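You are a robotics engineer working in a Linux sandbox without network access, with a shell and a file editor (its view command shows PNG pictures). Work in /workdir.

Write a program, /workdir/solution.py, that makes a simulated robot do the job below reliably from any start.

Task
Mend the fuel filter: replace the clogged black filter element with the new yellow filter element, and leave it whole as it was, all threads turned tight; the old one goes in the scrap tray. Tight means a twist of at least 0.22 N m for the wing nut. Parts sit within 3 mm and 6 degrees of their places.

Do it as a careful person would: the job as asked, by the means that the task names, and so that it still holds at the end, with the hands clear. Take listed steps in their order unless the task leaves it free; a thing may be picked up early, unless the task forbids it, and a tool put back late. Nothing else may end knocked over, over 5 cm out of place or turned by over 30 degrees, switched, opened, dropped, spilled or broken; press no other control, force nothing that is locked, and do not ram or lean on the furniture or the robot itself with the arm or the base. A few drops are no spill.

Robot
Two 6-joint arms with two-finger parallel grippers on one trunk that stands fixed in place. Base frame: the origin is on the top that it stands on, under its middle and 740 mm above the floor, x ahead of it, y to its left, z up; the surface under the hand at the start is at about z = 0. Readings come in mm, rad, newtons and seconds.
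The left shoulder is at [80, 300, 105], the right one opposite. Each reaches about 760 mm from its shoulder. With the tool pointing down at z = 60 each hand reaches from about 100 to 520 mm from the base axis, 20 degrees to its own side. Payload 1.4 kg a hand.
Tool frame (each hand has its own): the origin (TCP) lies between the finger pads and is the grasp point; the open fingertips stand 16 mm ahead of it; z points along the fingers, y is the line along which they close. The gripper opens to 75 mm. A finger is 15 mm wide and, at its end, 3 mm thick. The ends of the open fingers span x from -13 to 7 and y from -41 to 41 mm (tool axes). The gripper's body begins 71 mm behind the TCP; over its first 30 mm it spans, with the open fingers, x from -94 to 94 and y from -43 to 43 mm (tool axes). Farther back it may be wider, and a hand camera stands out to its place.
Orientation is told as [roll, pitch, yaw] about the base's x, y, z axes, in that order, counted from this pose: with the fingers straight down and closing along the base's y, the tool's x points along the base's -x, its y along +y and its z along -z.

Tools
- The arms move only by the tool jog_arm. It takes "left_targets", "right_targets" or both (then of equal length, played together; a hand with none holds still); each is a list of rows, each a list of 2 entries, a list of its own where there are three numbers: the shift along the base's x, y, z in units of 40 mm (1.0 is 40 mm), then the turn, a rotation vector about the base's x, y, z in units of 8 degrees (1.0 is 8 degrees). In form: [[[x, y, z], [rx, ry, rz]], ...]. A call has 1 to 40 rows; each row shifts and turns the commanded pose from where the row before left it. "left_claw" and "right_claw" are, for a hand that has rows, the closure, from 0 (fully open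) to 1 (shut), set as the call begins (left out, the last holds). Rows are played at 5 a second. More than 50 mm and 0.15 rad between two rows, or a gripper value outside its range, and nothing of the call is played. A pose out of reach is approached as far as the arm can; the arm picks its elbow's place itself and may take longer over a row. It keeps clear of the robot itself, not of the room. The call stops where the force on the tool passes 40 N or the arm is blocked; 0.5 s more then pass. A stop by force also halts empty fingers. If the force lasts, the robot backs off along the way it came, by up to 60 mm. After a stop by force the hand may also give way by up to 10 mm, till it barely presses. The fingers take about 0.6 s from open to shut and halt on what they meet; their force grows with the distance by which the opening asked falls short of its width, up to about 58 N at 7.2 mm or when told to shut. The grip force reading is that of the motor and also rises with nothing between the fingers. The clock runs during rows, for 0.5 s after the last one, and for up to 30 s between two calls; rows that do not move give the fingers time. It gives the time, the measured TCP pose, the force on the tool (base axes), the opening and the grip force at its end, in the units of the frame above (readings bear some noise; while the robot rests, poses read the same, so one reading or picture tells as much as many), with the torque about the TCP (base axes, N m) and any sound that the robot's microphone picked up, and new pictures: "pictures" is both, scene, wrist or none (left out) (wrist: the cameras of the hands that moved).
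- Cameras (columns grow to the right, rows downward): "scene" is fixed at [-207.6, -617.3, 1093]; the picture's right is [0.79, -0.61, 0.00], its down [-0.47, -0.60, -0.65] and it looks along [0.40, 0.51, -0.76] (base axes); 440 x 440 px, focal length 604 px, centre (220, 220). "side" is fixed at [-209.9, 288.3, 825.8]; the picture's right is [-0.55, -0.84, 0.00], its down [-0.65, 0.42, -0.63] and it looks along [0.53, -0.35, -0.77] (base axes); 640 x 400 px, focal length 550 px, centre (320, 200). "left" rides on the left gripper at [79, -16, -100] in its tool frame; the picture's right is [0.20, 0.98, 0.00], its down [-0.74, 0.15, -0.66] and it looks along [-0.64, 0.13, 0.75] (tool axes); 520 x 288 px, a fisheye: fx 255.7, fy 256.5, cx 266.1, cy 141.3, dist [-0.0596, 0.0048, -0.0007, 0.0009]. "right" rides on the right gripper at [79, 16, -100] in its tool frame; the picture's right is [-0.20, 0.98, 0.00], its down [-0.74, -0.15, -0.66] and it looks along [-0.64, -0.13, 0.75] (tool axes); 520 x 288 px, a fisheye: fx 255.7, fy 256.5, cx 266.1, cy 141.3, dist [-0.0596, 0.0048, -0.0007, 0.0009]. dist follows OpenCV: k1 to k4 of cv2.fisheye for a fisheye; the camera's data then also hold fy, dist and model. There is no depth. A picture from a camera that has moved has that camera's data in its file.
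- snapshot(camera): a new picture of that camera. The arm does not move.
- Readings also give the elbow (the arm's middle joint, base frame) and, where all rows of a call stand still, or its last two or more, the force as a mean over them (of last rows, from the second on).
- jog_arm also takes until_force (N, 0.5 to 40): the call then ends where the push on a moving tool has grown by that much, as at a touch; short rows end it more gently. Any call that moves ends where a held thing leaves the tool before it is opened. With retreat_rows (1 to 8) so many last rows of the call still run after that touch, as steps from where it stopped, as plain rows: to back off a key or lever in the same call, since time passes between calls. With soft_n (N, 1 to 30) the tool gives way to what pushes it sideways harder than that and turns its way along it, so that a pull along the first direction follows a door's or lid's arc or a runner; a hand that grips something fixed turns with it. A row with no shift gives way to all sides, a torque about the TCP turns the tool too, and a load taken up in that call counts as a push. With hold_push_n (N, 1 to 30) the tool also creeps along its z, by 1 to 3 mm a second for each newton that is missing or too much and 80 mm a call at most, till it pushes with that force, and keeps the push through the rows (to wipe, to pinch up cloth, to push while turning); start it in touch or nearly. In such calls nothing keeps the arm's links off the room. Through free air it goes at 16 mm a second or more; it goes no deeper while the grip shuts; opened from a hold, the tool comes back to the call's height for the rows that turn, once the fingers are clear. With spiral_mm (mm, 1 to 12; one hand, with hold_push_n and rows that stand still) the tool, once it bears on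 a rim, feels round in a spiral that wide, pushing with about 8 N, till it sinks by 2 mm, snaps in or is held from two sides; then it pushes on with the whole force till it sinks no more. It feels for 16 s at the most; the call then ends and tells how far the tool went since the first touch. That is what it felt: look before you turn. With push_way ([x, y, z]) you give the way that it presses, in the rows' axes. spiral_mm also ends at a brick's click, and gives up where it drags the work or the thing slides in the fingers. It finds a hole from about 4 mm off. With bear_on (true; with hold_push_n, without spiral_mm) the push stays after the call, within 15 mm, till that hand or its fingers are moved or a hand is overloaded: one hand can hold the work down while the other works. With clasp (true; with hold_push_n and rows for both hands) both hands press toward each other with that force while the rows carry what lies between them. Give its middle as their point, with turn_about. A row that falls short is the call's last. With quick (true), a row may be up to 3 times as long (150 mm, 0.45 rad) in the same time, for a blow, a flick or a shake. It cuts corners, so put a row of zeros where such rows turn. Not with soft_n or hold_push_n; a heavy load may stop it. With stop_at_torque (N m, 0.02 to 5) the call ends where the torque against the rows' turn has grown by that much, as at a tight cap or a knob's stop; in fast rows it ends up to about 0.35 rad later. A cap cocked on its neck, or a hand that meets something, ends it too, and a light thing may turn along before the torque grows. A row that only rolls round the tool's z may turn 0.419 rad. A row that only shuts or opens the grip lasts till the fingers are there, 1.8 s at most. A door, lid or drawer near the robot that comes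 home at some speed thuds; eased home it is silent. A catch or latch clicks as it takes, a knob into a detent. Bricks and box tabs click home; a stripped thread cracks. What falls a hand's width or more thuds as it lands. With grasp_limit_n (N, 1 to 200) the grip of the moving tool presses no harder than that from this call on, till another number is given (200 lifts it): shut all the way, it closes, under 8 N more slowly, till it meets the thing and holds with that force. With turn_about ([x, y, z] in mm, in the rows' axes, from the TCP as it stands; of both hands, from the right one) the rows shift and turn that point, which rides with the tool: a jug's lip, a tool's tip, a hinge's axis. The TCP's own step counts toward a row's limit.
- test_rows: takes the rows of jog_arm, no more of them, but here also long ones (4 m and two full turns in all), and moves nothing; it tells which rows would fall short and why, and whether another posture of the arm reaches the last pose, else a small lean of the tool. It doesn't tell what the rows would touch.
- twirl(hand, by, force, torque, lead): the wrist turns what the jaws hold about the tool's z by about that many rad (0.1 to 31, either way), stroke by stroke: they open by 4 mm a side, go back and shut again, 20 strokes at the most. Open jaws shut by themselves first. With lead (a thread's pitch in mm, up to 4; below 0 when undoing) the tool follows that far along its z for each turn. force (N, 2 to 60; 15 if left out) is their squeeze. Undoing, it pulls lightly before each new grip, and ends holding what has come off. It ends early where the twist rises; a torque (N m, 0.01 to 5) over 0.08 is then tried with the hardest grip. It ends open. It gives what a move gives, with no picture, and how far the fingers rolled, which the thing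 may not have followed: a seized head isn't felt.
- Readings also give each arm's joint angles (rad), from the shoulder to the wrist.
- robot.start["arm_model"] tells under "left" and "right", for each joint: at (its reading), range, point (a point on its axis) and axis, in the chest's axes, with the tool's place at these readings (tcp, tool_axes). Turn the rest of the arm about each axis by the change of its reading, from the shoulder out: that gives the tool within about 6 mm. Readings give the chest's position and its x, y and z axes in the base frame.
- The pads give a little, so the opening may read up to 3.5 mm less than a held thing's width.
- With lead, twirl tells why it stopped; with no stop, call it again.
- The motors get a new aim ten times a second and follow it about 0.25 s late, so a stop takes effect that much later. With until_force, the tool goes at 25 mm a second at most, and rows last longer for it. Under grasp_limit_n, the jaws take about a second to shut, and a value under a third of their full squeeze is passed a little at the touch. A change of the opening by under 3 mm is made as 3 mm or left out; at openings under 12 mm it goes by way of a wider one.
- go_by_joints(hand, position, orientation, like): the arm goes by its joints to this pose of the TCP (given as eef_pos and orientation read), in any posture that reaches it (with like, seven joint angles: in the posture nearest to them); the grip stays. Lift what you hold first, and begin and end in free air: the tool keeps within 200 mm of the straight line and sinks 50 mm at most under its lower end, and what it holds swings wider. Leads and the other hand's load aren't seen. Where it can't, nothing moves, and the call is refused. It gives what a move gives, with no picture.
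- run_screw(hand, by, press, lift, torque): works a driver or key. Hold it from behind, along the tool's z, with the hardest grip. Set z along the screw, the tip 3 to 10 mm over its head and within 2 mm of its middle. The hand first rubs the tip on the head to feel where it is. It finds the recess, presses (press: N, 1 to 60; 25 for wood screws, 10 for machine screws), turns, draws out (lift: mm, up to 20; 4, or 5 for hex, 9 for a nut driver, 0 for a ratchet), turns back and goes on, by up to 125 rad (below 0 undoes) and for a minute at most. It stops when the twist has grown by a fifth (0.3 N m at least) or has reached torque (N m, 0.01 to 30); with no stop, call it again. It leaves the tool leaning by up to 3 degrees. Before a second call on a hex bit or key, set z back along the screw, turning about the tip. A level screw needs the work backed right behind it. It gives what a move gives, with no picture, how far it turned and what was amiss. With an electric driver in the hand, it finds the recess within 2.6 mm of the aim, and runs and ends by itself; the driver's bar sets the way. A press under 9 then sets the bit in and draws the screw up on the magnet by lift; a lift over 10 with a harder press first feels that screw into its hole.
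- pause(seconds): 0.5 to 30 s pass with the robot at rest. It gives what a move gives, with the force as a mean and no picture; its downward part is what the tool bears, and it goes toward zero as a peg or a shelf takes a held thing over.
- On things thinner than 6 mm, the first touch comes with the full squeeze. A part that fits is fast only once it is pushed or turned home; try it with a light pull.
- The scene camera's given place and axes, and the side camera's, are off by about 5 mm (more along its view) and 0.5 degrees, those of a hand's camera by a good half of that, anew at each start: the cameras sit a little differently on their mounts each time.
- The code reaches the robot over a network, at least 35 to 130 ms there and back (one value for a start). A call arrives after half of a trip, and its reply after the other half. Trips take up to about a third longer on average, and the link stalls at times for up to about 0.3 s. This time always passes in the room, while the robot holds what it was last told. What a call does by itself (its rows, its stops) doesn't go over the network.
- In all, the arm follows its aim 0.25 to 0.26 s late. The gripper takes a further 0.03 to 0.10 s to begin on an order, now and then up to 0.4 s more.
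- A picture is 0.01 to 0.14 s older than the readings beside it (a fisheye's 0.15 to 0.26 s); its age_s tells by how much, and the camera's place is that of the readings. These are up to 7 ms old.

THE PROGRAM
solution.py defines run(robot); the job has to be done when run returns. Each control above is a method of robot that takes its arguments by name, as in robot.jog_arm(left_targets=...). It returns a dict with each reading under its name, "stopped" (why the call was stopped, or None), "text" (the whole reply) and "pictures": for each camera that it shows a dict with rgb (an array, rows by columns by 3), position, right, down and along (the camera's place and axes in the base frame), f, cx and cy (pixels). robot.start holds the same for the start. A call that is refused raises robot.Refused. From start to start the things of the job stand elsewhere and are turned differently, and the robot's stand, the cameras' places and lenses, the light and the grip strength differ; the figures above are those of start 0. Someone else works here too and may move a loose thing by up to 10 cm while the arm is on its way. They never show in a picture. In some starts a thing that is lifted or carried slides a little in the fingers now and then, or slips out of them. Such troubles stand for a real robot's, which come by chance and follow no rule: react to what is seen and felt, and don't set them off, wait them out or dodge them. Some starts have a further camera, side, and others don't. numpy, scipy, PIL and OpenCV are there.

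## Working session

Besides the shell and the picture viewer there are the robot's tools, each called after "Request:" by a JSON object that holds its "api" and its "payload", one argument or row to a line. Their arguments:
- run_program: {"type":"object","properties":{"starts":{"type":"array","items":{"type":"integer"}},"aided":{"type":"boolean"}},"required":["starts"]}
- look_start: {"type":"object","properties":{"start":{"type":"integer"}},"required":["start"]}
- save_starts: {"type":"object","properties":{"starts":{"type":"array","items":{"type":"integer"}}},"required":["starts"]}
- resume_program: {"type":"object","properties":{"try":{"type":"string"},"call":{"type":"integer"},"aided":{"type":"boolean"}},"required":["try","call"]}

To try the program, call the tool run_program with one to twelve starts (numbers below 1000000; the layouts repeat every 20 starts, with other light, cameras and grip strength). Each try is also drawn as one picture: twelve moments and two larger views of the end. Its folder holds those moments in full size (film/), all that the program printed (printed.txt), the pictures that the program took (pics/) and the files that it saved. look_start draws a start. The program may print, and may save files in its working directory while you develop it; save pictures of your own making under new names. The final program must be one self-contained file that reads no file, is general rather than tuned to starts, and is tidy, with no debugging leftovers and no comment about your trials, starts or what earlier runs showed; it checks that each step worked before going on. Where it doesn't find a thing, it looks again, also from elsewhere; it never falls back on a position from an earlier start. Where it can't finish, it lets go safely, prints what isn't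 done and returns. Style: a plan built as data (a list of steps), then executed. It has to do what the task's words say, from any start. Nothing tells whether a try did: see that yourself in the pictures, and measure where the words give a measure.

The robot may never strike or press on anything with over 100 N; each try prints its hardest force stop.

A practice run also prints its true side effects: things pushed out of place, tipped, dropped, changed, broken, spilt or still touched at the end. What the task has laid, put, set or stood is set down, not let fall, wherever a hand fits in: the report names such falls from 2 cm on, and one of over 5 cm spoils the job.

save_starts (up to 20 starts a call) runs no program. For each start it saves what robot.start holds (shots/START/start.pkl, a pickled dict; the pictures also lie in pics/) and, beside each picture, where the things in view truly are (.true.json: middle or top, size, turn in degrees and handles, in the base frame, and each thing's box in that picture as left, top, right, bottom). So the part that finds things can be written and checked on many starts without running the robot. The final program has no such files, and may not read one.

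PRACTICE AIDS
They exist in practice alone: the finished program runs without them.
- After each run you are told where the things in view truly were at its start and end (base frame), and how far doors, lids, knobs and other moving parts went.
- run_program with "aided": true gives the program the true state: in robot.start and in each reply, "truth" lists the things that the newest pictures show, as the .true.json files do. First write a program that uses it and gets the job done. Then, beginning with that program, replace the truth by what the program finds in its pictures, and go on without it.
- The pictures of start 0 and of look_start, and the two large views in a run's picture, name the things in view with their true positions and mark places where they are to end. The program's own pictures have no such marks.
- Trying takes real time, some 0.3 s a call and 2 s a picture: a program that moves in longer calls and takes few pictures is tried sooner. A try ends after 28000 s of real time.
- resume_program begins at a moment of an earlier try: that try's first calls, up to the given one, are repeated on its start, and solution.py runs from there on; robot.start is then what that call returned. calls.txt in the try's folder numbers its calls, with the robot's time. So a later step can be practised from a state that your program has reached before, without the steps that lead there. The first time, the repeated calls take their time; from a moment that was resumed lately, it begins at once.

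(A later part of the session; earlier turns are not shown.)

```bash
cd /workdir && cat src/30_vision.py src/40_arm.py
```

```text
# ------------------------------------------------------------------------------------------ vision

Fit = namedtuple("Fit", "pose step information score count")


class View:
    """One picture with the pose of its camera. screens lists the (shape, pose) of what blocks it."""

    def __init__(self, picture, pose=None, screens=()):
        self.lens = picture
        self.pose = self.given_pose(picture) if pose is None else pose
        self.screens = list(screens)
        self.anchored = False
        self.rgb = cv2.GaussianBlur(picture["rgb"].astype(np.float32), (0, 0), 0.6)
        self.rgb *= 190 / max(np.percentile(self.rgb, 95), 60)
        self.slopes = [cv2.Scharr(self.rgb, -1, *order) / 32 for order in ((1, 0), (0, 1))]
        self.focal = np.array([picture["f"], picture.get("fy", picture["f"])])
        self.centre = np.array([picture["cx"], picture["cy"]]) - 0.5
        self.fisheye = picture.get("model") == "fisheye"

    @staticmethod
    def given_pose(picture):
        u, _, v = np.linalg.svd(np.array([picture["right"], picture["down"], picture["along"]]).T)
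        return frame(picture["position"], u @ v)

    def pixels(self, points):
        p = (points - self.pose[:3, 3]) @ self.pose[:3, :3]
        if self.fisheye:
            off_axis = np.maximum(np.hypot(p[..., 0], p[..., 1]), 1e-9)
            angle = np.arctan2(off_axis, p[..., 2])
            scale = angle * np.polyval([*self.lens["dist"][::-1], 1], angle ** 2) / off_axis
        else:
            scale = 1 / np.maximum(p[..., 2], 1)
        return self.centre + self.focal * p[..., :2] * scale[..., None]

    def contains(self, pixels):
        size = np.array(self.rgb.shape[1::-1])
        inside = ((pixels > 2) & (pixels < size - 3)).all(-1)
        return inside & (norm(pixels - self.centre, axis=-1) < 0.97 * self.focal[0]) if self.fisheye else inside

    def screened(self, points, screens=()):
        hidden = np.zeros(len(points), bool)
        for shape, pose in [*self.screens, *screens]:
            back = inv(pose)
            local, eye = carry(back, points), carry(back, self.pose[:3, 3])
            for solid in shape:
                hidden |= solid.hides(local, eye)
        return hidden

    @staticmethod
    def sample(image, pixels, method=cv2.INTER_LINEAR):
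        return cv2.remap(image, np.clip(pixels, -9, 2000).astype(np.float32), None, method)

    def outline(self, shape, pose, screens=()):
        """The edge points of a shape that the camera can see: in space, in pixels, and their normals."""
        points, tangents = visible_edges(shape, carry(inv(pose), self.pose[:3, 3]))
        points, tangents = carry(pose, points), tangents @ pose[:3, :3].T
        pixels = self.pixels(points)
        along = self.pixels(points + 0.1 * tangents) - pixels
        normals = along[:, ::-1] * [-1, 1] / (norm(along, axis=1, keepdims=True) + 1e-9)
        seen = self.contains(pixels) & ~self.screened(points, screens)
        return points[seen], pixels[seen], normals[seen]

    def contrast(self, pixels, normals, method=cv2.INTER_LINEAR):
        """How strong an edge with each point's normal is at that point's trial pixels."""
        gx, gy = (self.sample(s, pixels, method) for s in self.slopes)
        nx, ny = normals[:, None, :1], normals[:, None, 1:]
        across = np.sqrt(np.square(gx * nx + gy * ny).mean(-1))
        along = np.sqrt(np.square(gy * nx - gx * ny).mean(-1))
        return across, along

    def nearest_edges(self, pixels, normals, reach):
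        """For each point, the distance along its normal to the likeliest edge, and a weight."""
        offsets = np.arange(-reach - 0.5, reach + 0.51, 0.5)
        g, along = self.contrast(pixels[:, None] + normals[:, None] * offsets[:, None], normals, cv2.INTER_CUBIC)
        peak = (g[:, 1:-1] >= g[:, :-2]) & (g[:, 1:-1] > g[:, 2:]) & (g > 1.3 * along)[:, 1:-1]
        best = (np.sqrt(g[:, 1:-1]) * peak * np.exp(-0.72 * (offsets[1:-1] / reach) ** 2)).argmax(1)
        rows = np.arange(len(pixels))
        a, b, c = (g[rows, best + k] for k in range(3))
        found = peak[rows, best]
        fine = found * 0.25 * (a - c) / np.minimum(a - 2 * b + c, -1e-6)
        return offsets[best + 1] + fine, found * b * b / (b * b + 9)

    def level_edges(self, grid):
        """The edges on a level grid of points in space, as complex numbers of twice their direction."""
        pixels = self.pixels(grid)
        flat = self.sample(self.rgb, pixels)
        slope = (cv2.Scharr(flat, -1, 1, 0) + 1j * cv2.Scharr(flat, -1, 0, 1)) / 32
        pixel_step = np.sqrt(sum(np.square(np.gradient(pixels, axis=k)).sum(-1) for k in (0, 1)) / 2)
        field = (slope ** 2).mean(-1) / ((abs(slope) ** 2).mean(-1) + 16 * np.clip(pixel_step, 0.5, 1.5) ** 2)
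        coarse = grid[::3, ::3]
        blocked = self.screened(coarse.reshape(-1, 3)).reshape(coarse.shape[:2]).astype(np.uint8)
        blocked = cv2.resize(cv2.dilate(blocked, None), grid.shape[1::-1], interpolation=cv2.INTER_NEAREST)
        return (field * self.contains(pixels) * (1 - blocked)).astype(np.complex64)

    def votes(self, shape, grid, yaws):
        """How well a shape's level edges fit, for each yaw and each point of a level grid."""
        cell = grid[0, 1, 0] - grid[0, 0, 0]
        points, tangents = visible_edges(shape, 1e5 * UP)
        level = abs(tangents[:, 2]) < 0.1
        places, ways = (a[level, 0] + 1j * a[level, 1] for a in (points / cell, tangents))
        heights = np.round(points[level, 2])
        half = int(abs(places).max()) + 1
        votes = np.zeros((len(yaws), *grid.shape[:2]), np.float32)
        for z in np.unique(heights):
            field = self.level_edges(grid + z * UP)
            for vote, spin in zip(votes, np.exp(1j * np.asarray(yaws))):
                at = np.round(places[heights == z] * spin) + half * (1 + 1j)
                kernel = np.zeros((2 * half + 1, 2 * half + 1), np.complex64)
                np.add.at(kernel, (at.imag.astype(int), at.real.astype(int)), -(ways[heights == z] * spin) ** 2)
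                vote += cv2.filter2D(field.real, -1, kernel.real) + cv2.filter2D(field.imag, -1, kernel.imag)
        return votes / len(places)

    def hue_share(self, paint, pose):
        """The share of a painted band round an upright thing that shows its hue; None if it is hidden."""
        radius, low, high, hues = paint
        eye = carry(inv(pose), self.pose[:3, 3])
        a, z = np.meshgrid(np.arctan2(eye[1], eye[0]) + np.linspace(-1, 1, 15), np.linspace(low, high, 5))
        points = carry(pose, np.c_[radius * np.cos(a.ravel()), radius * np.sin(a.ravel()), z.ravel()])
        pixels = self.pixels(points)
        seen = self.contains(pixels) & ~self.screened(points)
        if seen.mean() < 0.3:
            return None
        hue, saturation, _ = cv2.cvtColor(self.sample(self.rgb, pixels[seen, None]), cv2.COLOR_RGB2HSV).T
        if hues is None:
            return (saturation < 0.42).mean()
        return (((hue - hues[0]) % 360 < hues[1] - hues[0]) & (saturation > 0.5)).mean()

    def refine(self, shape, pose, prior, pivot, screens, step, reaches):
        stiffness = inv(prior)
        for reach in reaches:
            points, pixels, normals = self.outline(shape, motion(step, pivot) @ pose, screens)
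            if len(points) < 12:
                return Fit(pose, np.zeros(6), np.zeros((6, 6)), 0.0, 0)
            gap, weight = self.nearest_edges(pixels, normals, reach)
            pull = np.stack([((self.pixels(points + 0.01 * e) - pixels) * normals).sum(1) * 100
                             for e in np.eye(3)], 1)
            slope = np.c_[pull, np.cross(points - pivot - step[:3], pull)]
            change = np.zeros(6)
            for _ in range(4):
                trust = 2 * weight / (1 + ((gap - slope @ change) / max(0.35, reach / 5)) ** 2)
                information = slope.T @ (slope * trust[:, None])
                change = np.linalg.solve(information + stiffness, slope.T @ (trust * gap) - stiffness @ step)
            step = step + change
        score = (weight * np.exp(-2 * (gap - slope @ change) ** 2)).mean()
        return Fit(motion(step, pivot) @ pose, step, information, score, len(points))

    def fit(self, shape, pose, prior, pivot=None, screens=(), tries=3):
        """Fit a shape to the picture, starting from a pose whose error has the covariance prior."""
        pivot = pose[:3, 3] if pivot is None else pivot
        points, pixels, normals = self.outline(shape, pose, screens)
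        if len(points) < 12:
            return Fit(pose, np.zeros(6), np.zeros((6, 6)), 0.0, 0)
        middle = points.mean(0)
        pull = (self.pixels(middle + np.eye(3)) - self.pixels(middle)).T
        slope = np.c_[pull, np.cross(middle - pivot, pull)]
        blur = slope @ prior @ slope.T + 0.05 * np.eye(2)
        span = int(min(3.5 * np.sqrt(blur.diagonal().max()), 40))
        grid = np.mgrid[-span:span + 1, -span:span + 1].reshape(2, -1).T
        rarity = (grid @ inv(blur) * grid).sum(1)
        grid, rarity = grid[rarity < 13], rarity[rarity < 13]
        few = slice(None, None, 1 + len(points) // 200)
        across, along = self.contrast(pixels[few, None] + grid, normals[few])
        edge = np.maximum(across - along, 0)
        merit = (edge / (edge + 4)).mean(0) - 0.003 * rarity
        fits = []
        while len(fits) < tries and merit.max() > 0:
            shift = grid[merit.argmax()]
            merit[(norm(grid - shift, axis=1) < 4) | (merit < 0.75 * merit.max())] = 0
            start = prior @ slope.T @ inv(blur) @ shift
            reaches = (6, 5, 4, 3, 3, 2, 2, 1.5, 1.5) if span > 12 else (3, 2, 2, 1.5, 1.5)
            fits.append(self.refine(shape, pose, prior, pivot, screens, start, reaches))
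        if not fits:
            return Fit(pose, np.zeros(6), np.zeros((6, 6)), 0.0, len(points))
        return max(fits, key=lambda f: f.score - 0.003 * f.step @ inv(prior) @ f.step)


    def match(self, kind, pose, prior, screens=(), yaws=(0,)):
        """The best fit of a thing over some turns about its axis. A wrong colour spoils the score."""
        fits = [self.fit(kind.shape, pose @ upright((0, 0, 0), yaw), prior, screens=screens) for yaw in yaws]
        fit = max(fits, key=lambda f: f.score)
        share = kind.paint and self.hue_share(kind.paint, fit.pose)
        return fit if share is None or share > 0.25 else fit._replace(score=0.0)


def level_grid(centre, span, cell):
    steps = np.arange(-span, span + cell / 2, cell)
    return np.stack(np.meshgrid(steps + centre[0], steps + centre[1], [0.0]), -1)[:, :, 0]


def search(views, kind, centre, span, slack, taken=()):
    """Where a thing stands on the table, by several views that agree within slack mm; None if it is not seen.
    taken lists circles (centre, radius) where it is not."""
    cell = 2.0 if kind.radius > 25 else 1.25
    grid = level_grid(centre, span, cell)
    yaws = np.arange(0, kind.period or 0.01, 6 / kind.radius)
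    window = np.ones((2 * round(slack / cell) + 1,) * 2)
    votes = sum(np.array([cv2.dilate(v, window) + 0.2 * v for v in view.votes(kind.shape, grid, yaws)]).clip(0) ** 2
                for view in views)
    merit = votes.max(0)
    for place, radius in taken:
        merit[norm(grid[..., :2] - place[:2], axis=-1) < radius] = 0
    whole = len(visible_edges(kind.shape, np.array([400.0, 300.0, 500.0]))[0])
    best, most = None, 0.0
    for _ in range(5):
        row, column = np.unravel_index(merit.argmax(), merit.shape)
        guess = upright(grid[row, column], yaws[votes[:, row, column].argmax()])
        merit[norm(grid - guess[:3, 3], axis=-1) < kind.radius] = 0
        fits = [view.match(kind, guess, spread(slack, slack, 1, 0, 0, 4 / kind.radius)) for view in views]
        fits.sort(key=lambda f: f.score * np.sqrt(f.count))
        evidence = sum(max(f.score - 0.35, 0) * min(f.count / whole, 1) ** 2 for f in fits)
        evidence and note('   cand', guess[:2, 3], '%.2f' % evidence, np.array([f.score for f in fits]))  #D
        if evidence > max(most, 0.08):
            best, most = upright(fits[-1].pose[:3, 3] * [1, 1, 0], yaw_of(fits[-1].pose)), evidence
    return best

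# --------------------------------------------------------------------------------------------- arm

FULL_OPENING = 75.0
FINGERTIP = np.array([0.0, 0.0, 16.0])
HAND_WEIGHT_AT = np.array([-40.0, 0.0, -110.0])
LEANS = np.arange(0.05, 0.71, 0.05)


def hand_pose(tips, yaw, lean=0.0):
    """The tool pose with the fingertips at tips, facing yaw, the fingers leaning ahead by lean."""
    axes = turn(yaw * UP) @ turn([0, -lean, 0]) @ FINGERS_DOWN
    return frame(np.asarray(tips, float) - axes @ FINGERTIP, axes)


class Arm:
    """One arm, moved in true poses. It keeps a running estimate of the errors of its readings:
    joint zeros (6), sag under weight (4), the pose of its foot (6) and of its fingers (6)."""

    def __init__(self, robot, side):
        self.robot, self.side = robot, side
        model = robot.start["arm_model"][side]
        self.used = [i for i, axis in enumerate(model["axis"]) if any(axis)]
        self.zero, self.limits, self.points, self.axes = (
            np.array(model[key], float)[self.used] for key in ("at", "range", "point", "axis"))
        self.axes /= norm(self.axes, axis=1, keepdims=True)
        self.chest = frame(robot.start["chest position"], np.transpose(robot.start["chest axes"]))
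        self.tool = frame(model["tcp"], Rotation.from_matrix(np.transpose(model["tool_axes"])).as_matrix())
        self.foot = carry(self.chest, self.points[0]) * [1, 1, 0]
        self.errors = np.r_[np.zeros(6), np.array([0.35, 0.85, 1, 1]) * DEG, np.zeros(12)]
        self.doubt = spread(*np.array([0.5, 0.8, 0.8, 3, 1.5, 2.5, 0.4, 0.3, 2, 2]) * DEG,
                            8, 6, 4, 0.8 * DEG, 0.8 * DEG, 1 * DEG, 0.4, 0.4, 1, *[0.2 * DEG] * 3)
        self.reply = self.joints = self.read = self.opening = self.gripped = None
        self.take_in(robot.start)
        self.aim = self.read
        self.mount = inv(self.read) @ View.given_pose(robot.start["pictures"][side])

    def take_in(self, reply):
        self.reply = reply
        self.joints = np.array(self.reading("joint angles"))[self.used]
        axes = Rotation.from_euler("xyz", self.reading("orientation")).as_matrix() @ FINGERS_DOWN
        self.read = frame(self.reading("eef_pos"), axes)
        self.opening = self.reading("gripper_width")

    def reading(self, name):
        return self.reply[f"{self.side}_{name}"]

    def forward(self, joints):
        """The tool pose as it is read at these joint angles, and its Jacobian."""
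        pose, points, axes = self.chest, [], []
        for point, axis, angle in zip(self.points, self.axes, joints - self.zero):
            points.append(carry(pose, point))
            axes.append(pose[:3, :3] @ axis)
            pose = pose @ motion(np.r_[0, 0, 0, axis * angle], point)
        pose = pose @ self.tool
        return pose, np.c_[np.cross(axes, pose[:3, 3] - points), axes].T

    def truly(self, joints):
        """The true tool pose at these joint angles, and its Jacobian by the errors."""
        pose, slope = self.forward(joints)
        load = -(slope[:3].T + np.cross(slope[3:].T, pose[:3, :3] @ HAND_WEIGHT_AT))[1:5, 2] / 300
        e = self.errors
        pose, slope = self.forward(joints + e[:6] + np.r_[0, e[6:10] * load, 0])
        pose = motion(e[10:16], self.foot) @ pose @ frame(e[16:19], turn(e[19:]))
        by_foot = np.eye(6)
        by_foot[:3, 3:] = np.cross(np.eye(3), pose[:3, 3] - self.foot).T
        return pose, np.c_[slope, slope[:, 1:5] * load, by_foot, np.kron(np.eye(2), pose[:3, :3])]

    @property
    def pose(self):
        return self.truly(self.joints)[0] @ inv(self.forward(self.joints)[0]) @ self.read

    @property
    def goal(self):
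        """The true pose that the arm is pulling toward."""
        pose = self.pose
        return motion(step_between(self.read, self.aim), pose[:3, 3]) @ pose

    @property
    def stance(self):
        """The fingertips, yaw and lean of the goal."""
        goal = self.goal
        bearing = self.bearing(goal[:3, 3])
        return carry(goal, FINGERTIP), bearing + wrapped(yaw_of(goal) + np.pi - bearing), np.arcsin(-goal[2, 0])

    def bearing(self, point):
        return np.arctan2(point[1] - self.foot[1], point[0] - self.foot[0])

    def solve(self, pose, joints=None):
        """The joint angles for a true pose, or None."""
        if joints is None:
            bearing = self.bearing(pose[:3, 3])
            roll = wrapped(yaw_of(pose) + np.pi - bearing)
            joints = np.array([bearing * self.axes[0, 2], 0.3, 1.5, 1.2, np.pi / 2, roll * self.axes[5, 2]])
        for _ in range(15):
            now, slope = self.truly(joints)
            miss = step_between(now, pose)
            if norm(miss * [1, 1, 1, 200, 200, 200]) < 0.03:
                return wrapped(joints)
            change = np.linalg.lstsq(slope[:, :6], miss, rcond=None)[0]
            joints = joints + change / max(1, abs(change).max() / 0.5)
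        return None

    def reaches(self, pose, margin=0.03):
        joints = self.solve(pose)
        return (joints is not None and joints[2] > 0.6
                and (joints > self.limits[:, 0] + margin).all() and (joints < self.limits[:, 1] - margin).all())

    def least_lean(self, tips, yaw, wanted=0.0):
        """The lean nearest to the wanted one with which the hand gets there, or None."""
        leans = [wanted] + sorted(LEANS, key=lambda lean: abs(lean - wanted))
        return next((lean for lean in leans if self.reaches(hand_pose(tips, yaw, lean))), None)

    def jog(self, steps, opening=None, **options):
        """Play steps (shift in mm, turn in rad). Returns whether they all ran as given."""
        if opening is not None:
            options[f"{self.side}_claw"] = float(np.clip(1 - opening / FULL_OPENING, 0, 1))
        for first in range(0, len(steps), 40):
            batch = np.array(steps[first:first + 40], float)
            rows = [[(s[:3] / 40).tolist(), (s[3:] / (8 * DEG)).tolist()] for s in batch]
            self.take_in(self.robot.jog_arm(**{f"{self.side}_targets": rows}, **options))
            for step in batch:
                self.aim = motion(step, self.aim[:3, 3]) @ self.aim
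            cut_short = self.reply["stopped"] or "out of reach" in self.reply["text"]
            if cut_short or "hold_push_n" in options or "soft_n" in options:
                self.aim = self.read
            if self.gripped and self.opening < self.gripped - 4:
                raise Slipped("a part slipped out of the fingers")
            if cut_short:
                return False
        return True

    def aim_for(self, pose):
        joints = self.solve(pose)
        if joints is None:
            raise Trouble(f"the {self.side} hand does not reach {pose[:3, 3].round()}")
        return self.forward(joints)[0]

    def move(self, *poses, pace=20.0, swing=0.12, rest=1, start=None, **options):
        """Go through true poses on straight lines, by at most pace mm and swing rad a row."""
        steps, last = [], self.aim if start is None else self.aim_for(start)
        for aim in map(self.aim_for, poses):
            step = step_between(last, aim)
            count = int(max(norm(step[:3]) / pace, norm(step[3:]) / swing)) + 1
            steps += [step / count] * count
            last = aim
        return self.jog(steps + [np.zeros(6)] * rest, **options)

    def lift(self, height, pace=5.0, **options):
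        """Go straight up, or down."""
        goal = self.goal
        heights = np.linspace(0, height, 2 + int(abs(height) / 25))[1:]
        return self.move(*[raised(goal, h) for h in heights], pace=pace, start=goal, **options)

    def nudge(self, shift=(0, 0, 0), size=3.0, bob=1.0):
        """A small, exact shift. It ends in a shrinking circle, which frees the joints from their friction."""
        share = np.arange(12) / 12
        circle = np.r_[(1 - share) * np.exp(6j * np.pi * share), 0, 0]
        offsets = np.c_[size * circle.real, size * circle.imag, bob * circle.real] + shift
        return self.jog(np.c_[np.diff(offsets, axis=0, prepend=0), np.zeros_like(offsets)])

    def settle(self, pose):
        """Work off what the soft joints have left between the hand and a pose."""
        self.nudge()
        self.aim = self.read
        miss = step_between(self.pose, pose)[:3]
        if norm(miss) > 7:
            raise Trouble(f"something is in the way of the {self.side} hand")
        if norm(miss) > 0.7:
            self.nudge(miss)

    def grip(self, force):
        self.jog(np.zeros((2, 6)), opening=0, grasp_limit_n=force)

    def open(self, opening):
        self.gripped = None
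        self.jog(np.zeros((2, 6)), opening=opening, grasp_limit_n=200)

    def look(self):
        """A picture from the hand's camera, taken at rest."""
        self.jog(np.zeros((1, 6)), pictures="wrist")
        pose = self.pose
        return View(self.reply["pictures"][self.side], pose @ self.mount, [(finger_bodies(self.opening), pose)])

    def find_fingers(self, view, prior):
        """Correct the camera's place on the hand by the fingers' outline. Returns the doubt left."""
        own = View(view.lens, self.mount)
        fit = own.fit(finger_outline(self.opening, self.mount[:3, 3]), np.eye(4), prior, self.mount[:3, 3])
        if fit.score < 0.5:
            return prior
        self.mount = inv(fit.pose) @ self.mount
        return inv(inv(prior) + fit.information)

    def find_self(self, view, shape, pose, screens=()):
        """Correct a view's pose by a fixed shape that it shows, and learn from that."""
        hand, slope = self.pose, self.truly(self.joints)[1]
        play = (slope[:, :6] @ spread(*np.array([0.09, 0.04, 0.04, 0.06, 0.08, 0.1]) * DEG) @ slope[:, :6].T
                + spread(0.2, 0.2, 0.2, *[0.05 * DEG] * 3))
        prior = slope @ self.doubt @ slope.T + play
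        fit = view.fit(shape, pose, prior, hand[:3, 3], screens)
        if fit.score < 0.3 or fit.count < 40:
            return fit
        correction = inv(motion(fit.step, hand[:3, 3]))
        view.pose = correction @ view.pose
        view.screens = [(body, correction @ at) for body, at in view.screens]
        gain = self.doubt @ slope.T @ inv(prior)
        for _ in range(1 if norm(fit.step[3:]) < DEG else 2):
            self.errors = self.errors + gain @ step_between(self.pose, correction @ hand)
        self.doubt = self.doubt - gain @ (prior - inv(inv(prior) + fit.information)) @ gain.T
        return fit

    def doubt_landmark(self, point, shift, yaw):
        """Allow for the error in the place and turn of what the arm will take its bearings from."""
        slope = np.zeros((len(self.errors), 3))
        slope[10:12, :2] = np.eye(2)
        slope[10:16, 2] = np.r_[np.cross(UP, self.foot - point), UP]
        self.doubt = self.doubt + slope @ spread(shift, shift, yaw) @ slope.T

    def learn_height(self, rise):
        """Take in that a touch has shown the hand to be higher than thought by rise."""
        slope = self.truly(self.joints)[1][2]
        gain = self.doubt @ slope / (slope @ self.doubt @ slope + 0.5 ** 2)
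        self.errors = self.errors + gain * rise
        self.doubt = self.doubt - np.outer(gain, slope @ self.doubt)
```

```bash
cd /workdir && cat src/50_bench.py src/70_plan.py dev/hook.py dev/o.sh
```

```text
# ------------------------------------------------------------------------------------------- bench

def hand_points(opening):
    """Points all over the underside of a hand, in the tool frame."""
    fingers = [(x, side * (opening / 2 + y), z) for side in (-1, 1)
               for z, back, thick in ((16, -7, 3), (3, -18, 5), (-11, -30, 8), (-25, -42, 13), (-40, -53, 20),
                                      (-55, -66, 26))
               for x in np.linspace(back, 7, 5) for y in (0, thick)]
    body = [(x, y, -71) for x in np.linspace(-94, 94, 14) for y in np.linspace(-48, 48, 8)]
    camera = [(x, y, -92) for x in (100, 115) for y in np.linspace(-45, 45, 7)]
    return np.array(fingers + body + camera)


class Bench:
    """What is known of the filter and of the things round it."""

    def __init__(self, feet):
        self.robot_parts = [(np.zeros(3), 45, 70), (np.zeros(3), 28, 600)] + [(foot, 55, 140) for foot in feet]
        self.base = None
        self.stack = [OLD, SPRING, LID, WASHER, NUT]
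        self.at = {}

    @property
    def stud(self):
        return self.base[:3, 3]

    def place_filter(self, base):
        self.base = base
        self.at.update({name: raised(base, KINDS[name].seat) for name in self.stack})

    def landmark(self):
        """The filter's base with what is known to sit exactly on it."""
        exact = [name for name in self.stack if name != NUT and not norm(self.at[name][:2, 3] - self.stud[:2])]
        return BASE + [Placed(KINDS[name].shape, frame(KINDS[name].seat * UP)) for name in exact]

    def screens(self, but=None):
        return [(BASE, self.base)] + [(KINDS[name].shape, pose) for name, pose in self.at.items() if name != but]

    def posts(self, but=()):
        """Everything as upright cylinders: (centre, radius, top)."""
        own = [(self.stud, radius, top) for radius, top in ((50, 10), (34, 44), (5, STUD_TOP))]
        own += [(carry(self.base, (46 * a, 36 * b, 0)), 20, 16) for a, b in CORNERS]
        own += [(carry(self.base, (46 * a, 0, 0)), 16, 35) for a in (-1, 1)]
        things = [(pose[:3, 3], KINDS[name].radius, pose[2, 3] + KINDS[name].height)
                  for name, pose in self.at.items() if name not in but]
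        return self.robot_parts + own + things

    def overlap(self, points, margin, but=()):
        """By how much these points have to rise to clear everything by margin."""
        rise = 0.0
        for centre, radius, top in self.posts(but):
            over = norm(points[:, :2] - centre[:2], axis=1) < radius + margin
            rise = max(rise, (top + margin - points[over, 2]).max(initial=0))
        return rise

    def free_spots(self, name, views):
        """Places on bare table where a part can wait, best first: on the robot's side of the filter,
        away from the tray."""
        grid = level_grid(self.stud, 360, 3)
        seen = [view.contains(view.pixels(grid)) for view in views]
        busy = sum(abs(view.level_edges(grid)) > 0.5 for view in views) / np.maximum(sum(seen), 1)
        busy = cv2.blur(np.where(sum(seen), busy, 1.0), (31, 31))[::4, ::4].ravel()
        spots = grid[::4, ::4].reshape(-1, 3)
        gap = np.min([norm(spots[:, :2] - c[:2], axis=1) - r for c, r, _ in self.posts([name])], 0) - KINDS[name].radius
        from_robot = np.min([norm(spots - centre, axis=1) for centre, _, _ in self.robot_parts], 0)
        away, to_tray = spots - self.stud, self.at[TRAY][:3, 3] - self.stud
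        cost = (norm(away, axis=1) + 500 * busy + 4 * (50 - gap).clip(0) + 3 * away[:, 0].clip(0)
                + 2 * (away @ to_tray / norm(to_tray)).clip(0) + 2 * (180 - from_robot).clip(0))
        return [spots[i] for i in np.argsort(cost)[:150] if gap[i] > 25 and busy[i] < 0.2]


# -------------------------------------------------------------------------------------------- plan

Step = namedtuple("Step", "words action arguments", defaults=[()])
PLAN = [
    Step("find the filter", Job.find_filter),
    Step("take the hands' bearings from the filter", Job.learn_arms),
    Step("find the scrap tray", Job.find, [TRAY]),
    Step("find the new element", Job.find, [NEW]),
    Step("unscrew the wing nut", Job.unscrew),
    *[Step(f"lay the {name} aside", Job.lay_aside, [name]) for name in (NUT, WASHER, LID, SPRING)],
    Step("put the old element in the scrap tray", Job.scrap, [OLD]),
    *[Step(f"put the {name} on the stud", Job.put_on, [name]) for name in (NEW, SPRING, LID, WASHER, NUT)],
    Step("turn the wing nut tight", Job.tighten),
    Step("take the hands away", Job.rest),
]


def run(robot):
    job = Job(robot)
    for number, step in enumerate(PLAN):
        note('STEP', step.words)  #D
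        step.action(job, *step.arguments)

# ---- development logging
import pickle as _pk, traceback as _tb, time as _tm
np.set_printoptions(precision=2, suppress=True, linewidth=200)
_out = open("out.txt", "w"); LOG = []; FITS = []; TRUTH = {}
def note(*a): print(f"[{len(LOG)}]", *a, file=_out, flush=True)
class Spy:
    def __init__(s, robot):
        s.r = robot; s.start = robot.start; s.Refused = robot.Refused
        TRUTH.update({t['name']: t for t in robot.start.get('truth', [])})
        if 'filter lid' in TRUTH and not _F0: _F0.append(TRUTH['filter lid'])
    def __getattr__(s, k):
        def call(**kw):
            r = getattr(s.r, k)(**kw)
            TRUTH.update({t['name']: dict(t, call=len(LOG) + 1) for t in r.get('truth', []) if r['pictures']})
            for p in r['pictures'].values(): p['call'] = len(LOG)
            LOG.append((k, kw, r))
            extra = [l for l in r['text'].split('\n') if not l.startswith(('left_', 'right_', 'chest', 'clock', 'left joints', 'right joints'))]
            if extra and k != 'snapshot': note('   >>', str(extra)[:330])
            return r
        return call
_fit = View.fit
def _fit_logged(self, shape, pose, prior, pivot=None, screens=(), **kw):
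    f = _fit(self, shape, pose, prior, pivot, screens, **kw)
    name = next((n for n, k in KINDS.items() if k.shape is shape), 'base' if len(shape) > 8 else 'other')
    FITS.append(dict(call=self.lens.get('call'), fish=self.fisheye, size=self.rgb.shape, name=name, hand=self.screens[0][1] if self.screens else None, cam=self.pose.copy(), pose0=pose, prior=prior, pivot=pivot, pose=f.pose, score=f.score, count=f.count,
                     px=self.outline(shape, f.pose, screens)[1].astype(np.float32)))
    return f
View.fit = _fit_logged
def tr(name):
    t = TRUTH.get(name)
    return t and (t['centre'], t['yaw'], t['tilt'])
def dg(s): return np.r_[s[:3], s[3:] / DEG]
_NAMES = {OLD: 'clogged black filter element', NEW: 'yellow filter element', SPRING: 'element spring', LID: 'filter lid', WASHER: 'nylon sealing washer', NUT: 'wing nut', TRAY: 'scrap'}
_F0 = []
def off(job, name, pose):
    """estimate minus truth, in the true frame"""
    t = TRUTH.get(_NAMES[name])
    if not t or not _F0: return ''
    F = upright([*_F0[0]['centre'][:2], 0], yaw_of(job.bench.base) + wrapped(_F0[0]['yaw'] * DEG - yaw_of(job.bench.base), np.pi))
    c = carry(F @ inv(job.bench.base) @ pose, (KINDS[name].height / 2 if name != TRAY else 4) * UP)
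    return 'err %s tilt %.0f/%s%s' % ((c - (t.get('centre') or t['top'])).round(1), tilt_of(pose) / DEG, t.get('tilt'), '' if t.get('call') == len(LOG) else ' (old)')
def _save(robot):
    for k, kw, r in LOG:
        r.pop('text', None)
        for p in r['pictures'].values(): p['rgb'] = cv2.imencode('.png', p['rgb'])[1]
    _pk.dump(dict(start=robot.start, log=LOG, fits=FITS), open('log.pkl', 'wb'))
main = run
def run(robot):
    t0 = _tm.process_time()
    try: main(Spy(robot))
    except Exception: note(_tb.format_exc()); print(_tb.format_exc()[-150:])
    finally: note('cpu', _tm.process_time() - t0); _save(robot)
#!/bin/sh
# o.sh run frompattern [exclude]
awk "/$2/{p=1}p" /workdir/runs/$1/out.txt | grep -v '^ ' | grep -Ev "${3:- self }" | sed 's/  */ /g' | cut -c1-${4:-210}
```

```bash
cd /workdir && cat src/60_job.py
```

```text
# --------------------------------------------------------------------------------------------- job

SEEN = 0.33
SQUEEZE = 30
HARDEST = 200
TWISTS = (0, 0.5, -0.5, 1.0, -1.0, 1.5, -1.5)
TIGHT = 0.35


class Job:
    """The steps of the repair, and the skills that they share."""

    def __init__(self, robot):
        self.robot = robot
        self.arms = [Arm(robot, side) for side in ("left", "right")]
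        self.bench = Bench([arm.foot for arm in self.arms])
        self.cameras = {name: np.zeros(3) for name in ("scene", "side") if name in robot.start["pictures"]}
        self.ready, self.views = [], []
        self.arm = self.held = self.grasp = None

    # ---- looking

    def fixed_views(self):
        views = {}
        for name, shift in self.cameras.items():
            picture = self.robot.snapshot(camera=name)["pictures"][name]
            views[name] = View(picture, frame(shift) @ View.given_pose(picture))
        return views

    def look(self):
        """A view from the working hand. It corrects the hand's pose and that of the part in it."""
        arm, bench = self.arm, self.bench
        view = arm.look()
        screens = bench.screens()[1:]
        if self.held:
            self.check_grasp(view)
            view.screens.append((KINDS[self.held].shape, arm.pose @ self.grasp))
        if norm((arm.pose[:3, 3] - bench.stud)[:2]) < 130 and arm.pose[2, 3] > 60:
            fit = arm.find_self(view, bench.landmark(), bench.base, screens)
            note('   self', dg(fit.step), '%.2f' % fit.score, fit.count)  #D
            view.anchored = fit.score >= 0.3
        return view

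    def check_grasp(self, view):
        """See whether the held part has moved in the fingers."""
        kind, hand = KINDS[self.held], self.arm.pose
        axes = np.kron(np.eye(2), turn(self.arm.stance[1] * UP))
        near, far = (view.fit(kind.shape, hand @ self.grasp, axes @ spread(*sigmas) @ axes.T, carry(hand, FINGERTIP))
                     for sigmas in ((0.7, 0.5, 0.4, 0.005, 0.015, 0.1), (2, 0.5, 4, 0.01, 0.08, 0.15)))
        points = visible_edges(kind.shape, carry(inv(near.pose), view.pose[:3, 3]))[0]
        apart = norm(view.pixels(carry(near.pose, points)) - view.pixels(carry(far.pose, points)), axis=1).mean()
        fit = far if far.score > near.score + 0.07 and apart > 1.2 else near
        note('   grasp', dg(axes.T @ near.step), '%.2f' % near.score, dg(axes.T @ far.step), '%.2f %.1f' % (far.score, apart), off(self, self.held, fit.pose))  #D
        if fit.score > 0.25:
            self.grasp = inv(hand) @ fit.pose

    def sight(self, name, slack, rise=1.0):
        """Look for a thing within a few mm of where it is thought to be. Returns whether it is there."""
        kind, bench = KINDS[name], self.bench
        yaws = np.arange(-3, 4) * 0.17 if name == NUT else (0,)
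        prior = spread(slack, slack, rise, 0.005, 0.005, 0.1)
        fit = self.look().match(kind, bench.at[name], prior, bench.screens(name), yaws)
        note('   sight', name, dg(fit.step), '%.2f' % fit.score, fit.count, 'z %.2f yaw %.0f' % (fit.pose[2, 3], yaw_of(fit.pose) / DEG), off(self, name, fit.pose))  #D
        if fit.score > SEEN:
            bench.at[name] = upright(fit.pose[:3, 3], yaw_of(fit.pose))
        return fit.score > SEEN

    def locate(self, name, views, centre, span):
        bench = self.bench
        taken = [(bench.stud, 55)] + [(pose[:3, 3], min(KINDS[other].radius, 60))
                                      for other, pose in bench.at.items() if other != name]
        pose = search(views, KINDS[name], centre, span, 4, taken + [post[:2] for post in bench.robot_parts])
        note('  locate', name, pose is not None and off(self, name, pose))  #D
        if pose is not None:
            bench.at[name] = pose
        return pose is not None

    def look_round(self, centre):
        """Views of the table round a place, from some way before it."""
        views, bearing = [], self.arm.bearing(centre)
        distance = np.clip(norm((centre - self.arm.foot)[:2]) - 70, 170, 330)
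        for aside, twist in ((0, 0), (0.15, -0.6), (-0.15, 0.6)):
            self.travel(carry(upright(self.arm.foot, bearing + aside), (distance, 0, 145)), bearing + twist, 0.0)
            views.append(self.look())
        return views

    def find_again(self, name):
        """Search for a thing that is not where it was: near there first, then with every camera."""
        bench = self.bench
        centre = bench.at.get(name, bench.base)[:3, 3]
        views = self.look_round(centre)
        if self.locate(name, views, centre, 160):
            return
        for arm in [self.arm] if self.held else self.ready:
            self.use(arm)
            views += self.look_round(bench.stud) + self.look_round((bench.stud + arm.foot) / 2 + [100, 0, 0])
        self.rest()
        if not self.locate(name, views + list(self.fixed_views().values()), bench.stud, 380):
            raise Trouble(f"the {name} is nowhere to be seen")

    # ---- moving

    def extent(self, pose, opening):
        """Points on the hand and under what it holds."""
        points = hand_points(opening)
        if self.held:
            disc = level_grid((0, 0), 36, 6).reshape(-1, 3)
            points = np.vstack([points, carry(self.grasp, disc[norm(disc, axis=1) < KINDS[self.held].radius + 3])])
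        return carry(pose, points)

    def travel(self, tips, yaw, lean, opening=None):
        """Take the hand there, passing over whatever stands between."""
        arm = self.arm
        start, end = np.r_[arm.stance], np.r_[tips, yaw, lean]
        count = int(max(norm((end - start)[:2]) / 18, abs(end - start)[3:].max() / 0.11)) + 2
        way = np.linspace(start, end, count)
        way[1:-1, 2] = min(start[2], end[2])
        widest = max(arm.opening, opening or 0)
        way[:, 2] += [self.bench.overlap(self.extent(hand_pose(w[:3], *w[3:]), widest), 8) for w in way]
        way[:, 2] = np.minimum(np.maximum.accumulate(way[:, 2]), np.maximum.accumulate(way[::-1, 2])[::-1])
        way[:, 2] = cv2.dilate(way[:, 2].copy(), np.ones((3, 1))).ravel()
        for w in way:
            w[4] = arm.least_lean(w[:3], w[3], w[4])
        if np.isnan(way).any():
            raise Trouble(f"the {arm.side} hand finds no way to {np.round(tips)}")
        if not arm.move(*[hand_pose(w[:3], *w[3:]) for w in [*way, end]], opening=opening) and arm.reply["stopped"]:
            raise Trouble(f"the {arm.side} arm was stopped: {arm.reply['stopped']}")

    @staticmethod
    def resting_stance(arm):
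        yaw = 0.2 * np.sign(arm.foot[1])
        return carry(upright(arm.foot, yaw), (215, 0, 150)), yaw, 0.05

    def rest(self):
        if self.arm:
            self.travel(*self.resting_stance(self.arm))

    def use(self, arm):
        """Make this the working arm; the other one gets out of the way."""
        if arm is not self.arm:
            self.rest()
            self.arm = arm

    @staticmethod
    def grip_pose(name, foot, yaw, lean):
        return hand_pose(foot + (KINDS[name].hold + 7 * np.sin(lean)) * UP, yaw, lean)

    @staticmethod
    def gape(name):
        return min(KINDS[name].width + 26, FULL_OPENING)

    def free_twist(self, arm, name, foot, lean, twists=TWISTS):
        """The first twist of the hand with which it can take or leave a part there, or None."""
        on_stud = norm((foot - self.bench.stud)[:2]) < 10
        rise = STUD_TOP + 8 - foot[2] if on_stud else 40
        for twist in twists:
            pose = self.grip_pose(name, foot, arm.bearing(foot) + twist, lean)
            points = carry(pose, hand_points(self.gape(name)))
            if on_stud or not self.bench.overlap(points, 5, [name, TRAY] if name == OLD else [name]):
                if arm.reaches(pose) and arm.reaches(raised(pose, rise)):
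                    return twist
        return None

    def choose_hold(self, name, sites, arms, leans=LEANS):
        """The arm, the lean and, for each site (foot, allowed twists), the twist to hold a part with."""
        best, least = None, np.inf
        for lean in leans:
            for arm in arms:
                cost = lean + 0.07 * (arm is not self.arm)
                if cost >= least:
                    continue
                twists = [self.free_twist(arm, name, foot, lean, allowed(arm)) for foot, allowed in sites]
                if None not in twists and cost + 0.3 * np.abs(twists).sum() < least:
                    best, least = (arm, lean, twists), cost + 0.3 * np.abs(twists).sum()
        return best

    def site_of(self, name):
        """Where a part is, and the twists with which an arm may take it."""
        pose = self.bench.at[name]
        foot = pose[:3, 3]
        if name == NUT:
            return foot, lambda arm: [wrapped(yaw_of(pose) - arm.bearing(foot), np.pi)]
        return foot, lambda arm: TWISTS

    # ---- taking and leaving

    @property
    def held_lean(self):
        """The lean of the hand at which the held part stands upright."""
        return np.arctan2(-self.grasp[0, 2], -self.grasp[2, 2])

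    @property
    def held_height(self):
        return (self.arm.pose @ self.grasp)[2, 3]

    def bring_foot_to(self, height, pace=5.0):
        self.arm.lift(height - (self.arm.goal @ self.grasp)[2, 3], pace)

    def carry_to(self, foot, twist=0.0):
        yaw = self.arm.bearing(foot) + twist
        offset = (hand_pose((0, 0, 0), yaw, self.held_lean) @ self.grasp)[:3, 3]
        self.travel(foot - offset, yaw, self.held_lean)

    def close_on(self, name, force):
        arm, kind = self.arm, KINDS[name]
        arm.grip(force)
        note('  grip', name, arm.opening, arm.reading('grasp_force'))  #D
        if not kind.width - 4 < arm.opening < kind.width + 2:
            arm.open(self.gape(name))
            raise Trouble(f"the fingers missed the {name}")

    def take_over(self, name):
        """From now on the part between the fingers goes with the hand."""
        self.held, self.grasp = name, inv(self.arm.pose) @ self.bench.at.pop(name)
        self.grasp[1, 3] = 0
        self.arm.gripped = self.arm.opening
        if name in self.bench.stack:
            self.bench.stack.remove(name)

    def reach_for(self, name, goal):
        """Bring the open fingers over a part, to take it to goal. Returns the hand's yaw and lean."""
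        bench, kind = self.bench, KINDS[name]
        for _ in range(4):
            foot = bench.at[name][:3, 3]
            hold = self.choose_hold(name, [self.site_of(name), (goal, lambda arm: TWISTS)], self.ready)
            if hold is None:
                raise Trouble(f"no hand gets at the {name}")
            arm, lean, twists = hold
            note('  hold', arm.side, lean, twists)  #D
            self.use(arm)
            yaw = arm.bearing(foot) + twists[0]
            if name in bench.stack:
                self.travel(bench.stud + (STUD_TOP + 12) * UP, yaw, lean, self.gape(name))
                self.look()
                return yaw, lean
            self.travel(foot + (kind.height + 18) * UP, yaw, lean, self.gape(name))
            if not self.sight(name, 5):
                self.find_again(name)
            elif norm(bench.at[name][:3, 3] - foot) < 10:
                return yaw, lean
        raise Trouble(f"the {name} is not where it was seen")

    def take(self, name, goal):
        """Take a part from the stud or the table, in such a way that it can be put at goal."""
        bench, kind = self.bench, KINDS[name]
        if self.held != name:
            yaw, lean = self.reach_for(name, goal)
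            arm, pose = self.arm, self.grip_pose(name, bench.at[name][:3, 3], yaw, lean)
            arm.move(raised(pose, arm.goal[2, 3] - pose[2, 3]), pose, pace=8)
            arm.settle(pose)
            if name not in bench.stack:
                self.sight(name, 1.5, 0.5)
            self.close_on(name, SQUEEZE)
            self.take_over(name)
        on_stud = norm(((self.arm.pose @ self.grasp)[:3, 3] - bench.stud)[:2]) < 10
        clear = STUD_TOP + 8 if on_stud else 12
        self.bring_foot_to(max(clear, self.held_height))
        if self.held_height < clear - 7:
            raise Trouble(f"the {name} does not come up")

    def bear_down(self, height):
        """Lower the held part till it bears on what is at about that height."""
        self.bring_foot_to(height - 1, pace=3)
        for _ in range(6):
            before = self.held_height
            self.arm.lift(-2, rest=2)
            note('   down %.2f %.2f' % (before, self.held_height), self.arm.reading('mean force'), (self.arm.read - self.arm.aim)[:3, 3])  #D
            if before - self.held_height < 0.6:
                return

    def let_go(self):
        """Ease off, open the fingers and draw them up from the part."""
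        arm, name = self.arm, self.held
        arm.lift(0.7 * (arm.read - arm.aim)[2, 3])
        pose = arm.pose @ self.grasp
        self.bench.at[name], self.held = upright(pose[:3, 3], yaw_of(pose)), None
        arm.open(self.gape(name))
        arm.lift(KINDS[name].height - KINDS[name].hold + 12, pace=10)

    def set_down(self, spot, twist):
        """Stand the held part on the table or in the tray, and see that it stands."""
        name = self.held
        self.carry_to(spot + 12 * UP, twist)
        self.look()
        self.straighten()
        self.bear_down(spot[2])
        if abs(spot[2] - self.held_height) > 9:
            raise Trouble(f"the {name} does not come down flat")
        self.arm.learn_height(spot[2] - self.held_height)
        self.let_go()
        if not self.sight(name, 2, 0.5):
            raise Trouble(f"the {name} does not stand where it was put")

    def straighten(self):
        """Lean the hand so that the held part is upright, turning about its foot."""
        _, yaw, lean = self.arm.stance
        goal = self.arm.goal
        if abs(lean - self.held_lean) > 0.015:
            step = np.r_[0, 0, 0, turn(yaw * UP) @ [0, lean - self.held_lean, 0]]
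            self.arm.move(motion(step, (goal @ self.grasp)[:3, 3]) @ goal, start=goal)

    def centre_on_stud(self):
        """Bring the hole of the held part over the stud, by sight."""
        arm, bore = self.arm, KINDS[self.held].bore * UP
        arm.nudge(bob=3)
        arm.aim = arm.read
        for _ in range(5):
            hole = carry(self.look().pose @ inv(arm.mount) @ self.grasp, bore)
            miss = (self.bench.stud - hole) * [1, 1, 0]
            note('  miss', miss)  #D
            if norm(miss) < 0.65:
                return
            arm.nudge(miss - 0.3 * miss / norm(miss), bob=3)

    def thread_on(self):
        """Get the held part over the tip of the stud."""
        arm, entry = self.arm, STUD_TOP - KINDS[self.held].bore
        for _ in range(3):
            self.bring_foot_to(entry + 5)
            self.centre_on_stud()
            self.bring_foot_to(entry - 6, pace=2)
            note('  first %.2f' % (self.held_height - entry))  #D
            arm.nudge(size=2.5, bob=0)
            note('  enter %.2f' % (self.held_height - entry), arm.reading('contact_force'), (arm.read - arm.aim)[:3, 3])  #D
            if self.held_height > entry - 3:
                arm.jog(np.zeros((2, 6)), hold_push_n=6, spiral_mm=5, push_way=[0, 0, -1])
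                note('  spiral %.2f' % (self.held_height - entry))  #D
            if self.held_height < entry - 3:
                return
        raise Trouble(f"the {self.held} does not go onto the stud")

    # ---- the nut

    def choose_nut_arm(self):
        """Take the arm that can turn the nut with the least lean, and return that lean."""
        for lean in LEANS:
            for arm in self.ready:
                foot = self.bench.stud + KINDS[NUT].seat * UP
                if all(self.free_twist(arm, NUT, foot, lean, [t]) is not None for t in np.linspace(-1.8, 1.8, 7)):
                    self.use(arm)
                    self.travel(self.bench.stud + (STUD_TOP + 26) * UP, arm.bearing(foot), lean + 0.1, 58)
                    return lean
        raise Trouble("no hand can turn the wing nut")

    def see_nut(self):
        """Find how high the nut is on the stud, and how it is turned."""
        bench = self.bench
        if not self.sight(NUT, 0.3):
            raise Trouble("the wing nut is not to be seen on the stud")
        bench.at[NUT][:2, 3] = bench.stud[:2]
        return bench.at[NUT][2, 3]

    def stroke(self, way, lean, force, press=0.0, swing=0.14, **options):
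        """Take the nut by its hub and turn it by up to half a turn; way 1 undoes it. The fingers stay shut.
        Returns whether the stroke ran to its end."""
        arm, nut = self.arm, self.bench.at[NUT]
        foot = nut[:3, 3]
        bearing = arm.bearing(foot)
        first = bearing + wrapped(yaw_of(nut) - bearing + 0.23 * way, np.pi) - 0.23 * way
        last = bearing + way * np.pi / 2
        tips, yaw, leaning = arm.stance
        arm.move(*[hand_pose(tips, y, leaning) for y in np.linspace(yaw, first, 10)[1:]],
                 swing=0.4, quick=True)
        arm.move(self.grip_pose(NUT, foot, first, lean), pace=8)
        arm.settle(self.grip_pose(NUT, foot, first, lean))
        self.close_on(NUT, force)
        before = arm.pose
        turns = np.linspace(0, last - first, 2 + int(abs(last - first) / 0.13))[1:]
        whole = arm.move(*[self.grip_pose(NUT, foot + (PITCH * t / (2 * np.pi) - press) * UP, first + t, lean)
                           for t in turns], swing=swing, **options)
        turned = wrapped(yaw_of(arm.pose) - yaw_of(before) - turns[-1] / 2) + turns[-1] / 2
        note('  stroke %.0f of %.0f' % (turned / DEG, turns[-1] / DEG), arm.reading('wrist_torque'), dg(step_between(arm.aim, arm.read)), arm.opening)  #D
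        self.bench.at[NUT] = upright(foot + PITCH * turned / (2 * np.pi) * UP, yaw_of(nut) + turned)
        return whole

    def comes_off(self):
        """Pull lightly at the gripped nut."""
        before = self.arm.pose[2, 3]
        self.arm.lift(6, pace=2, rest=2)
        note('  pull %.2f' % (self.arm.pose[2, 3] - before))  #D
        if self.arm.pose[2, 3] - before > 3:
            self.bench.at[NUT] = raised(self.bench.at[NUT], self.arm.pose[2, 3] - before)
            return True
        self.arm.lift(-6)
        return False

    # ---- the steps

    def find_filter(self):
        for arm in self.arms:
            tips, yaw, lean = self.resting_stance(arm)
            arm.move(hand_pose(tips, yaw, lean))
        places = {name: search([view], KINDS[FILTER], (300, 0), 380, 4) for name, view in self.fixed_views().items()}
        places = {name: pose for name, pose in places.items() if pose is not None}
        if not places:
            raise Trouble("the filter is nowhere to be seen")
        first = next(iter(places.values()))
        places = {name: pose for name, pose in places.items() if norm(pose[:3, 3] - first[:3, 3]) < 60}
        centre = np.mean([pose[:3, 3] for pose in places.values()], axis=0)
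        self.bench.place_filter(upright(centre, np.angle(sum(np.exp(2j * yaw_of(p)) for p in places.values())) / 2))
        for name, pose in places.items():
            self.cameras[name] += centre - pose[:3, 3]
        note('  filter', centre, yaw_of(self.bench.base) / DEG, tr('filter lid'), self.cameras)  #D

    def learn_arms(self):
        """Each arm that reaches the filter views it from several sides, and so learns its own errors."""
        stud = self.bench.stud
        for arm in sorted(self.arms, key=lambda a: -norm(a.foot - stud)):
            bearing = arm.bearing(stud)
            if arm in self.ready or not arm.reaches(hand_pose(stud + 160 * UP, bearing, 0.55)):
                continue
            self.use(arm)
            over = upright(stud, bearing)
            self.travel(carry(over, (-100, 0, 155)), bearing, 0.05)
            prior = spread(3, 3, 3, *[0.3 * DEG] * 3)
            for opening in (75, 25, 55):
                arm.open(opening)
                prior = arm.find_fingers(arm.look(), prior)
            views = []
            for ahead, height, twist in ((-100, 155, 0), (-55, 150, 0), (0, 165, 0), (0, 144, 1.4), (0, 144, -1.4),
                                         (0, 144, 0)):
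                tips = carry(over, (ahead, 0, height))
                lean = arm.least_lean(tips, bearing + twist, 0.05)
                if lean is not None and (ahead or any(view.anchored for view in views)):
                    self.travel(tips, bearing + twist, lean)
                    views.append(self.look())
            views = [view for view in views if view.anchored]
            if len(views) < 3:
                raise Trouble(f"the {arm.side} hand's camera does not find the filter")
            self.ready.insert(0, arm)
            self.views += views

    def find(self, name):
        if not self.locate(name, self.views + list(self.fixed_views().values()), self.bench.stud, 340):
            self.find_again(name)

    def unscrew(self):
        if NUT not in self.bench.stack:
            return
        lean = self.choose_nut_arm()
        for count in range(40):
            height = self.see_nut()
            self.stroke(1, lean, HARDEST if count < 2 else SQUEEZE)
            if height > KINDS[NUT].seat + 5.5 and self.comes_off():
                self.take_over(NUT)
                return
            self.arm.open(58)
        raise Trouble("the wing nut does not come off")

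    def lay_aside(self, name):
        bench = self.bench
        if name in bench.at and name not in bench.stack:
            return self.find_again(name)
        for spot in bench.free_spots(name, self.views):
            site = (spot, lambda arm: [0.0])
            if self.held:
                hold = self.choose_hold(name, [site], [self.arm], [self.held_lean])
            else:
                hold = self.choose_hold(name, [site, self.site_of(name)], self.ready, LEANS[:7])
            if hold:
                note('  spot', spot)  #D
                self.take(name, spot)
                return self.set_down(spot, self.free_twist(self.arm, name, spot, self.held_lean) or 0.0)
        raise Trouble(f"there is no room for the {name}")

    def scrap(self, name):
        bench = self.bench
        self.take(name, bench.at[TRAY][:3, 3] + TRAY_FLOOR * UP)
        for _ in range(4):
            tray = bench.at[TRAY][:3, 3] * [1, 1, 0]
            self.carry_to(tray + 60 * UP)
            if self.sight(TRAY, 4):
                spot = bench.at[TRAY][:3, 3] * [1, 1, 0] + TRAY_FLOOR * UP
                return self.set_down(spot, self.free_twist(self.arm, name, spot, self.held_lean) or 0.0)
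            self.find_again(TRAY)
        raise Trouble("the scrap tray is not where it was seen")

    def put_on(self, name):
        bench, kind = self.bench, KINDS[name]
        self.take(name, bench.stud + kind.seat * UP)
        self.carry_to(bench.stud + (STUD_TOP + 8) * UP)
        self.look()
        self.straighten()
        self.thread_on()
        self.bear_down(STUD_TOP - 5 if name == NUT else kind.seat)
        if name != NUT and self.held_height > kind.seat + 3:
            raise Trouble(f"the {name} does not go down to its seat")
        self.let_go()
        bench.stack.append(name)
        if not self.sight(name, 1):
            raise Trouble(f"the {name} is not to be seen on its seat")

    def tighten(self):
        lean = self.choose_nut_arm()
        for count in range(24):
            height = self.see_nut()
            if height > KINDS[NUT].seat + 1.6:
                self.stroke(-1, lean, SQUEEZE, press=2.0 * (height > 115))
                self.arm.open(58)
            else:
                whole = self.stroke(-1, lean, HARDEST, swing=0.05, stop_at_torque=TIGHT)
                self.arm.open(58)
                if not whole:
                    self.see_nut()
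                    return
        raise Trouble("the wing nut does not get tight")
```

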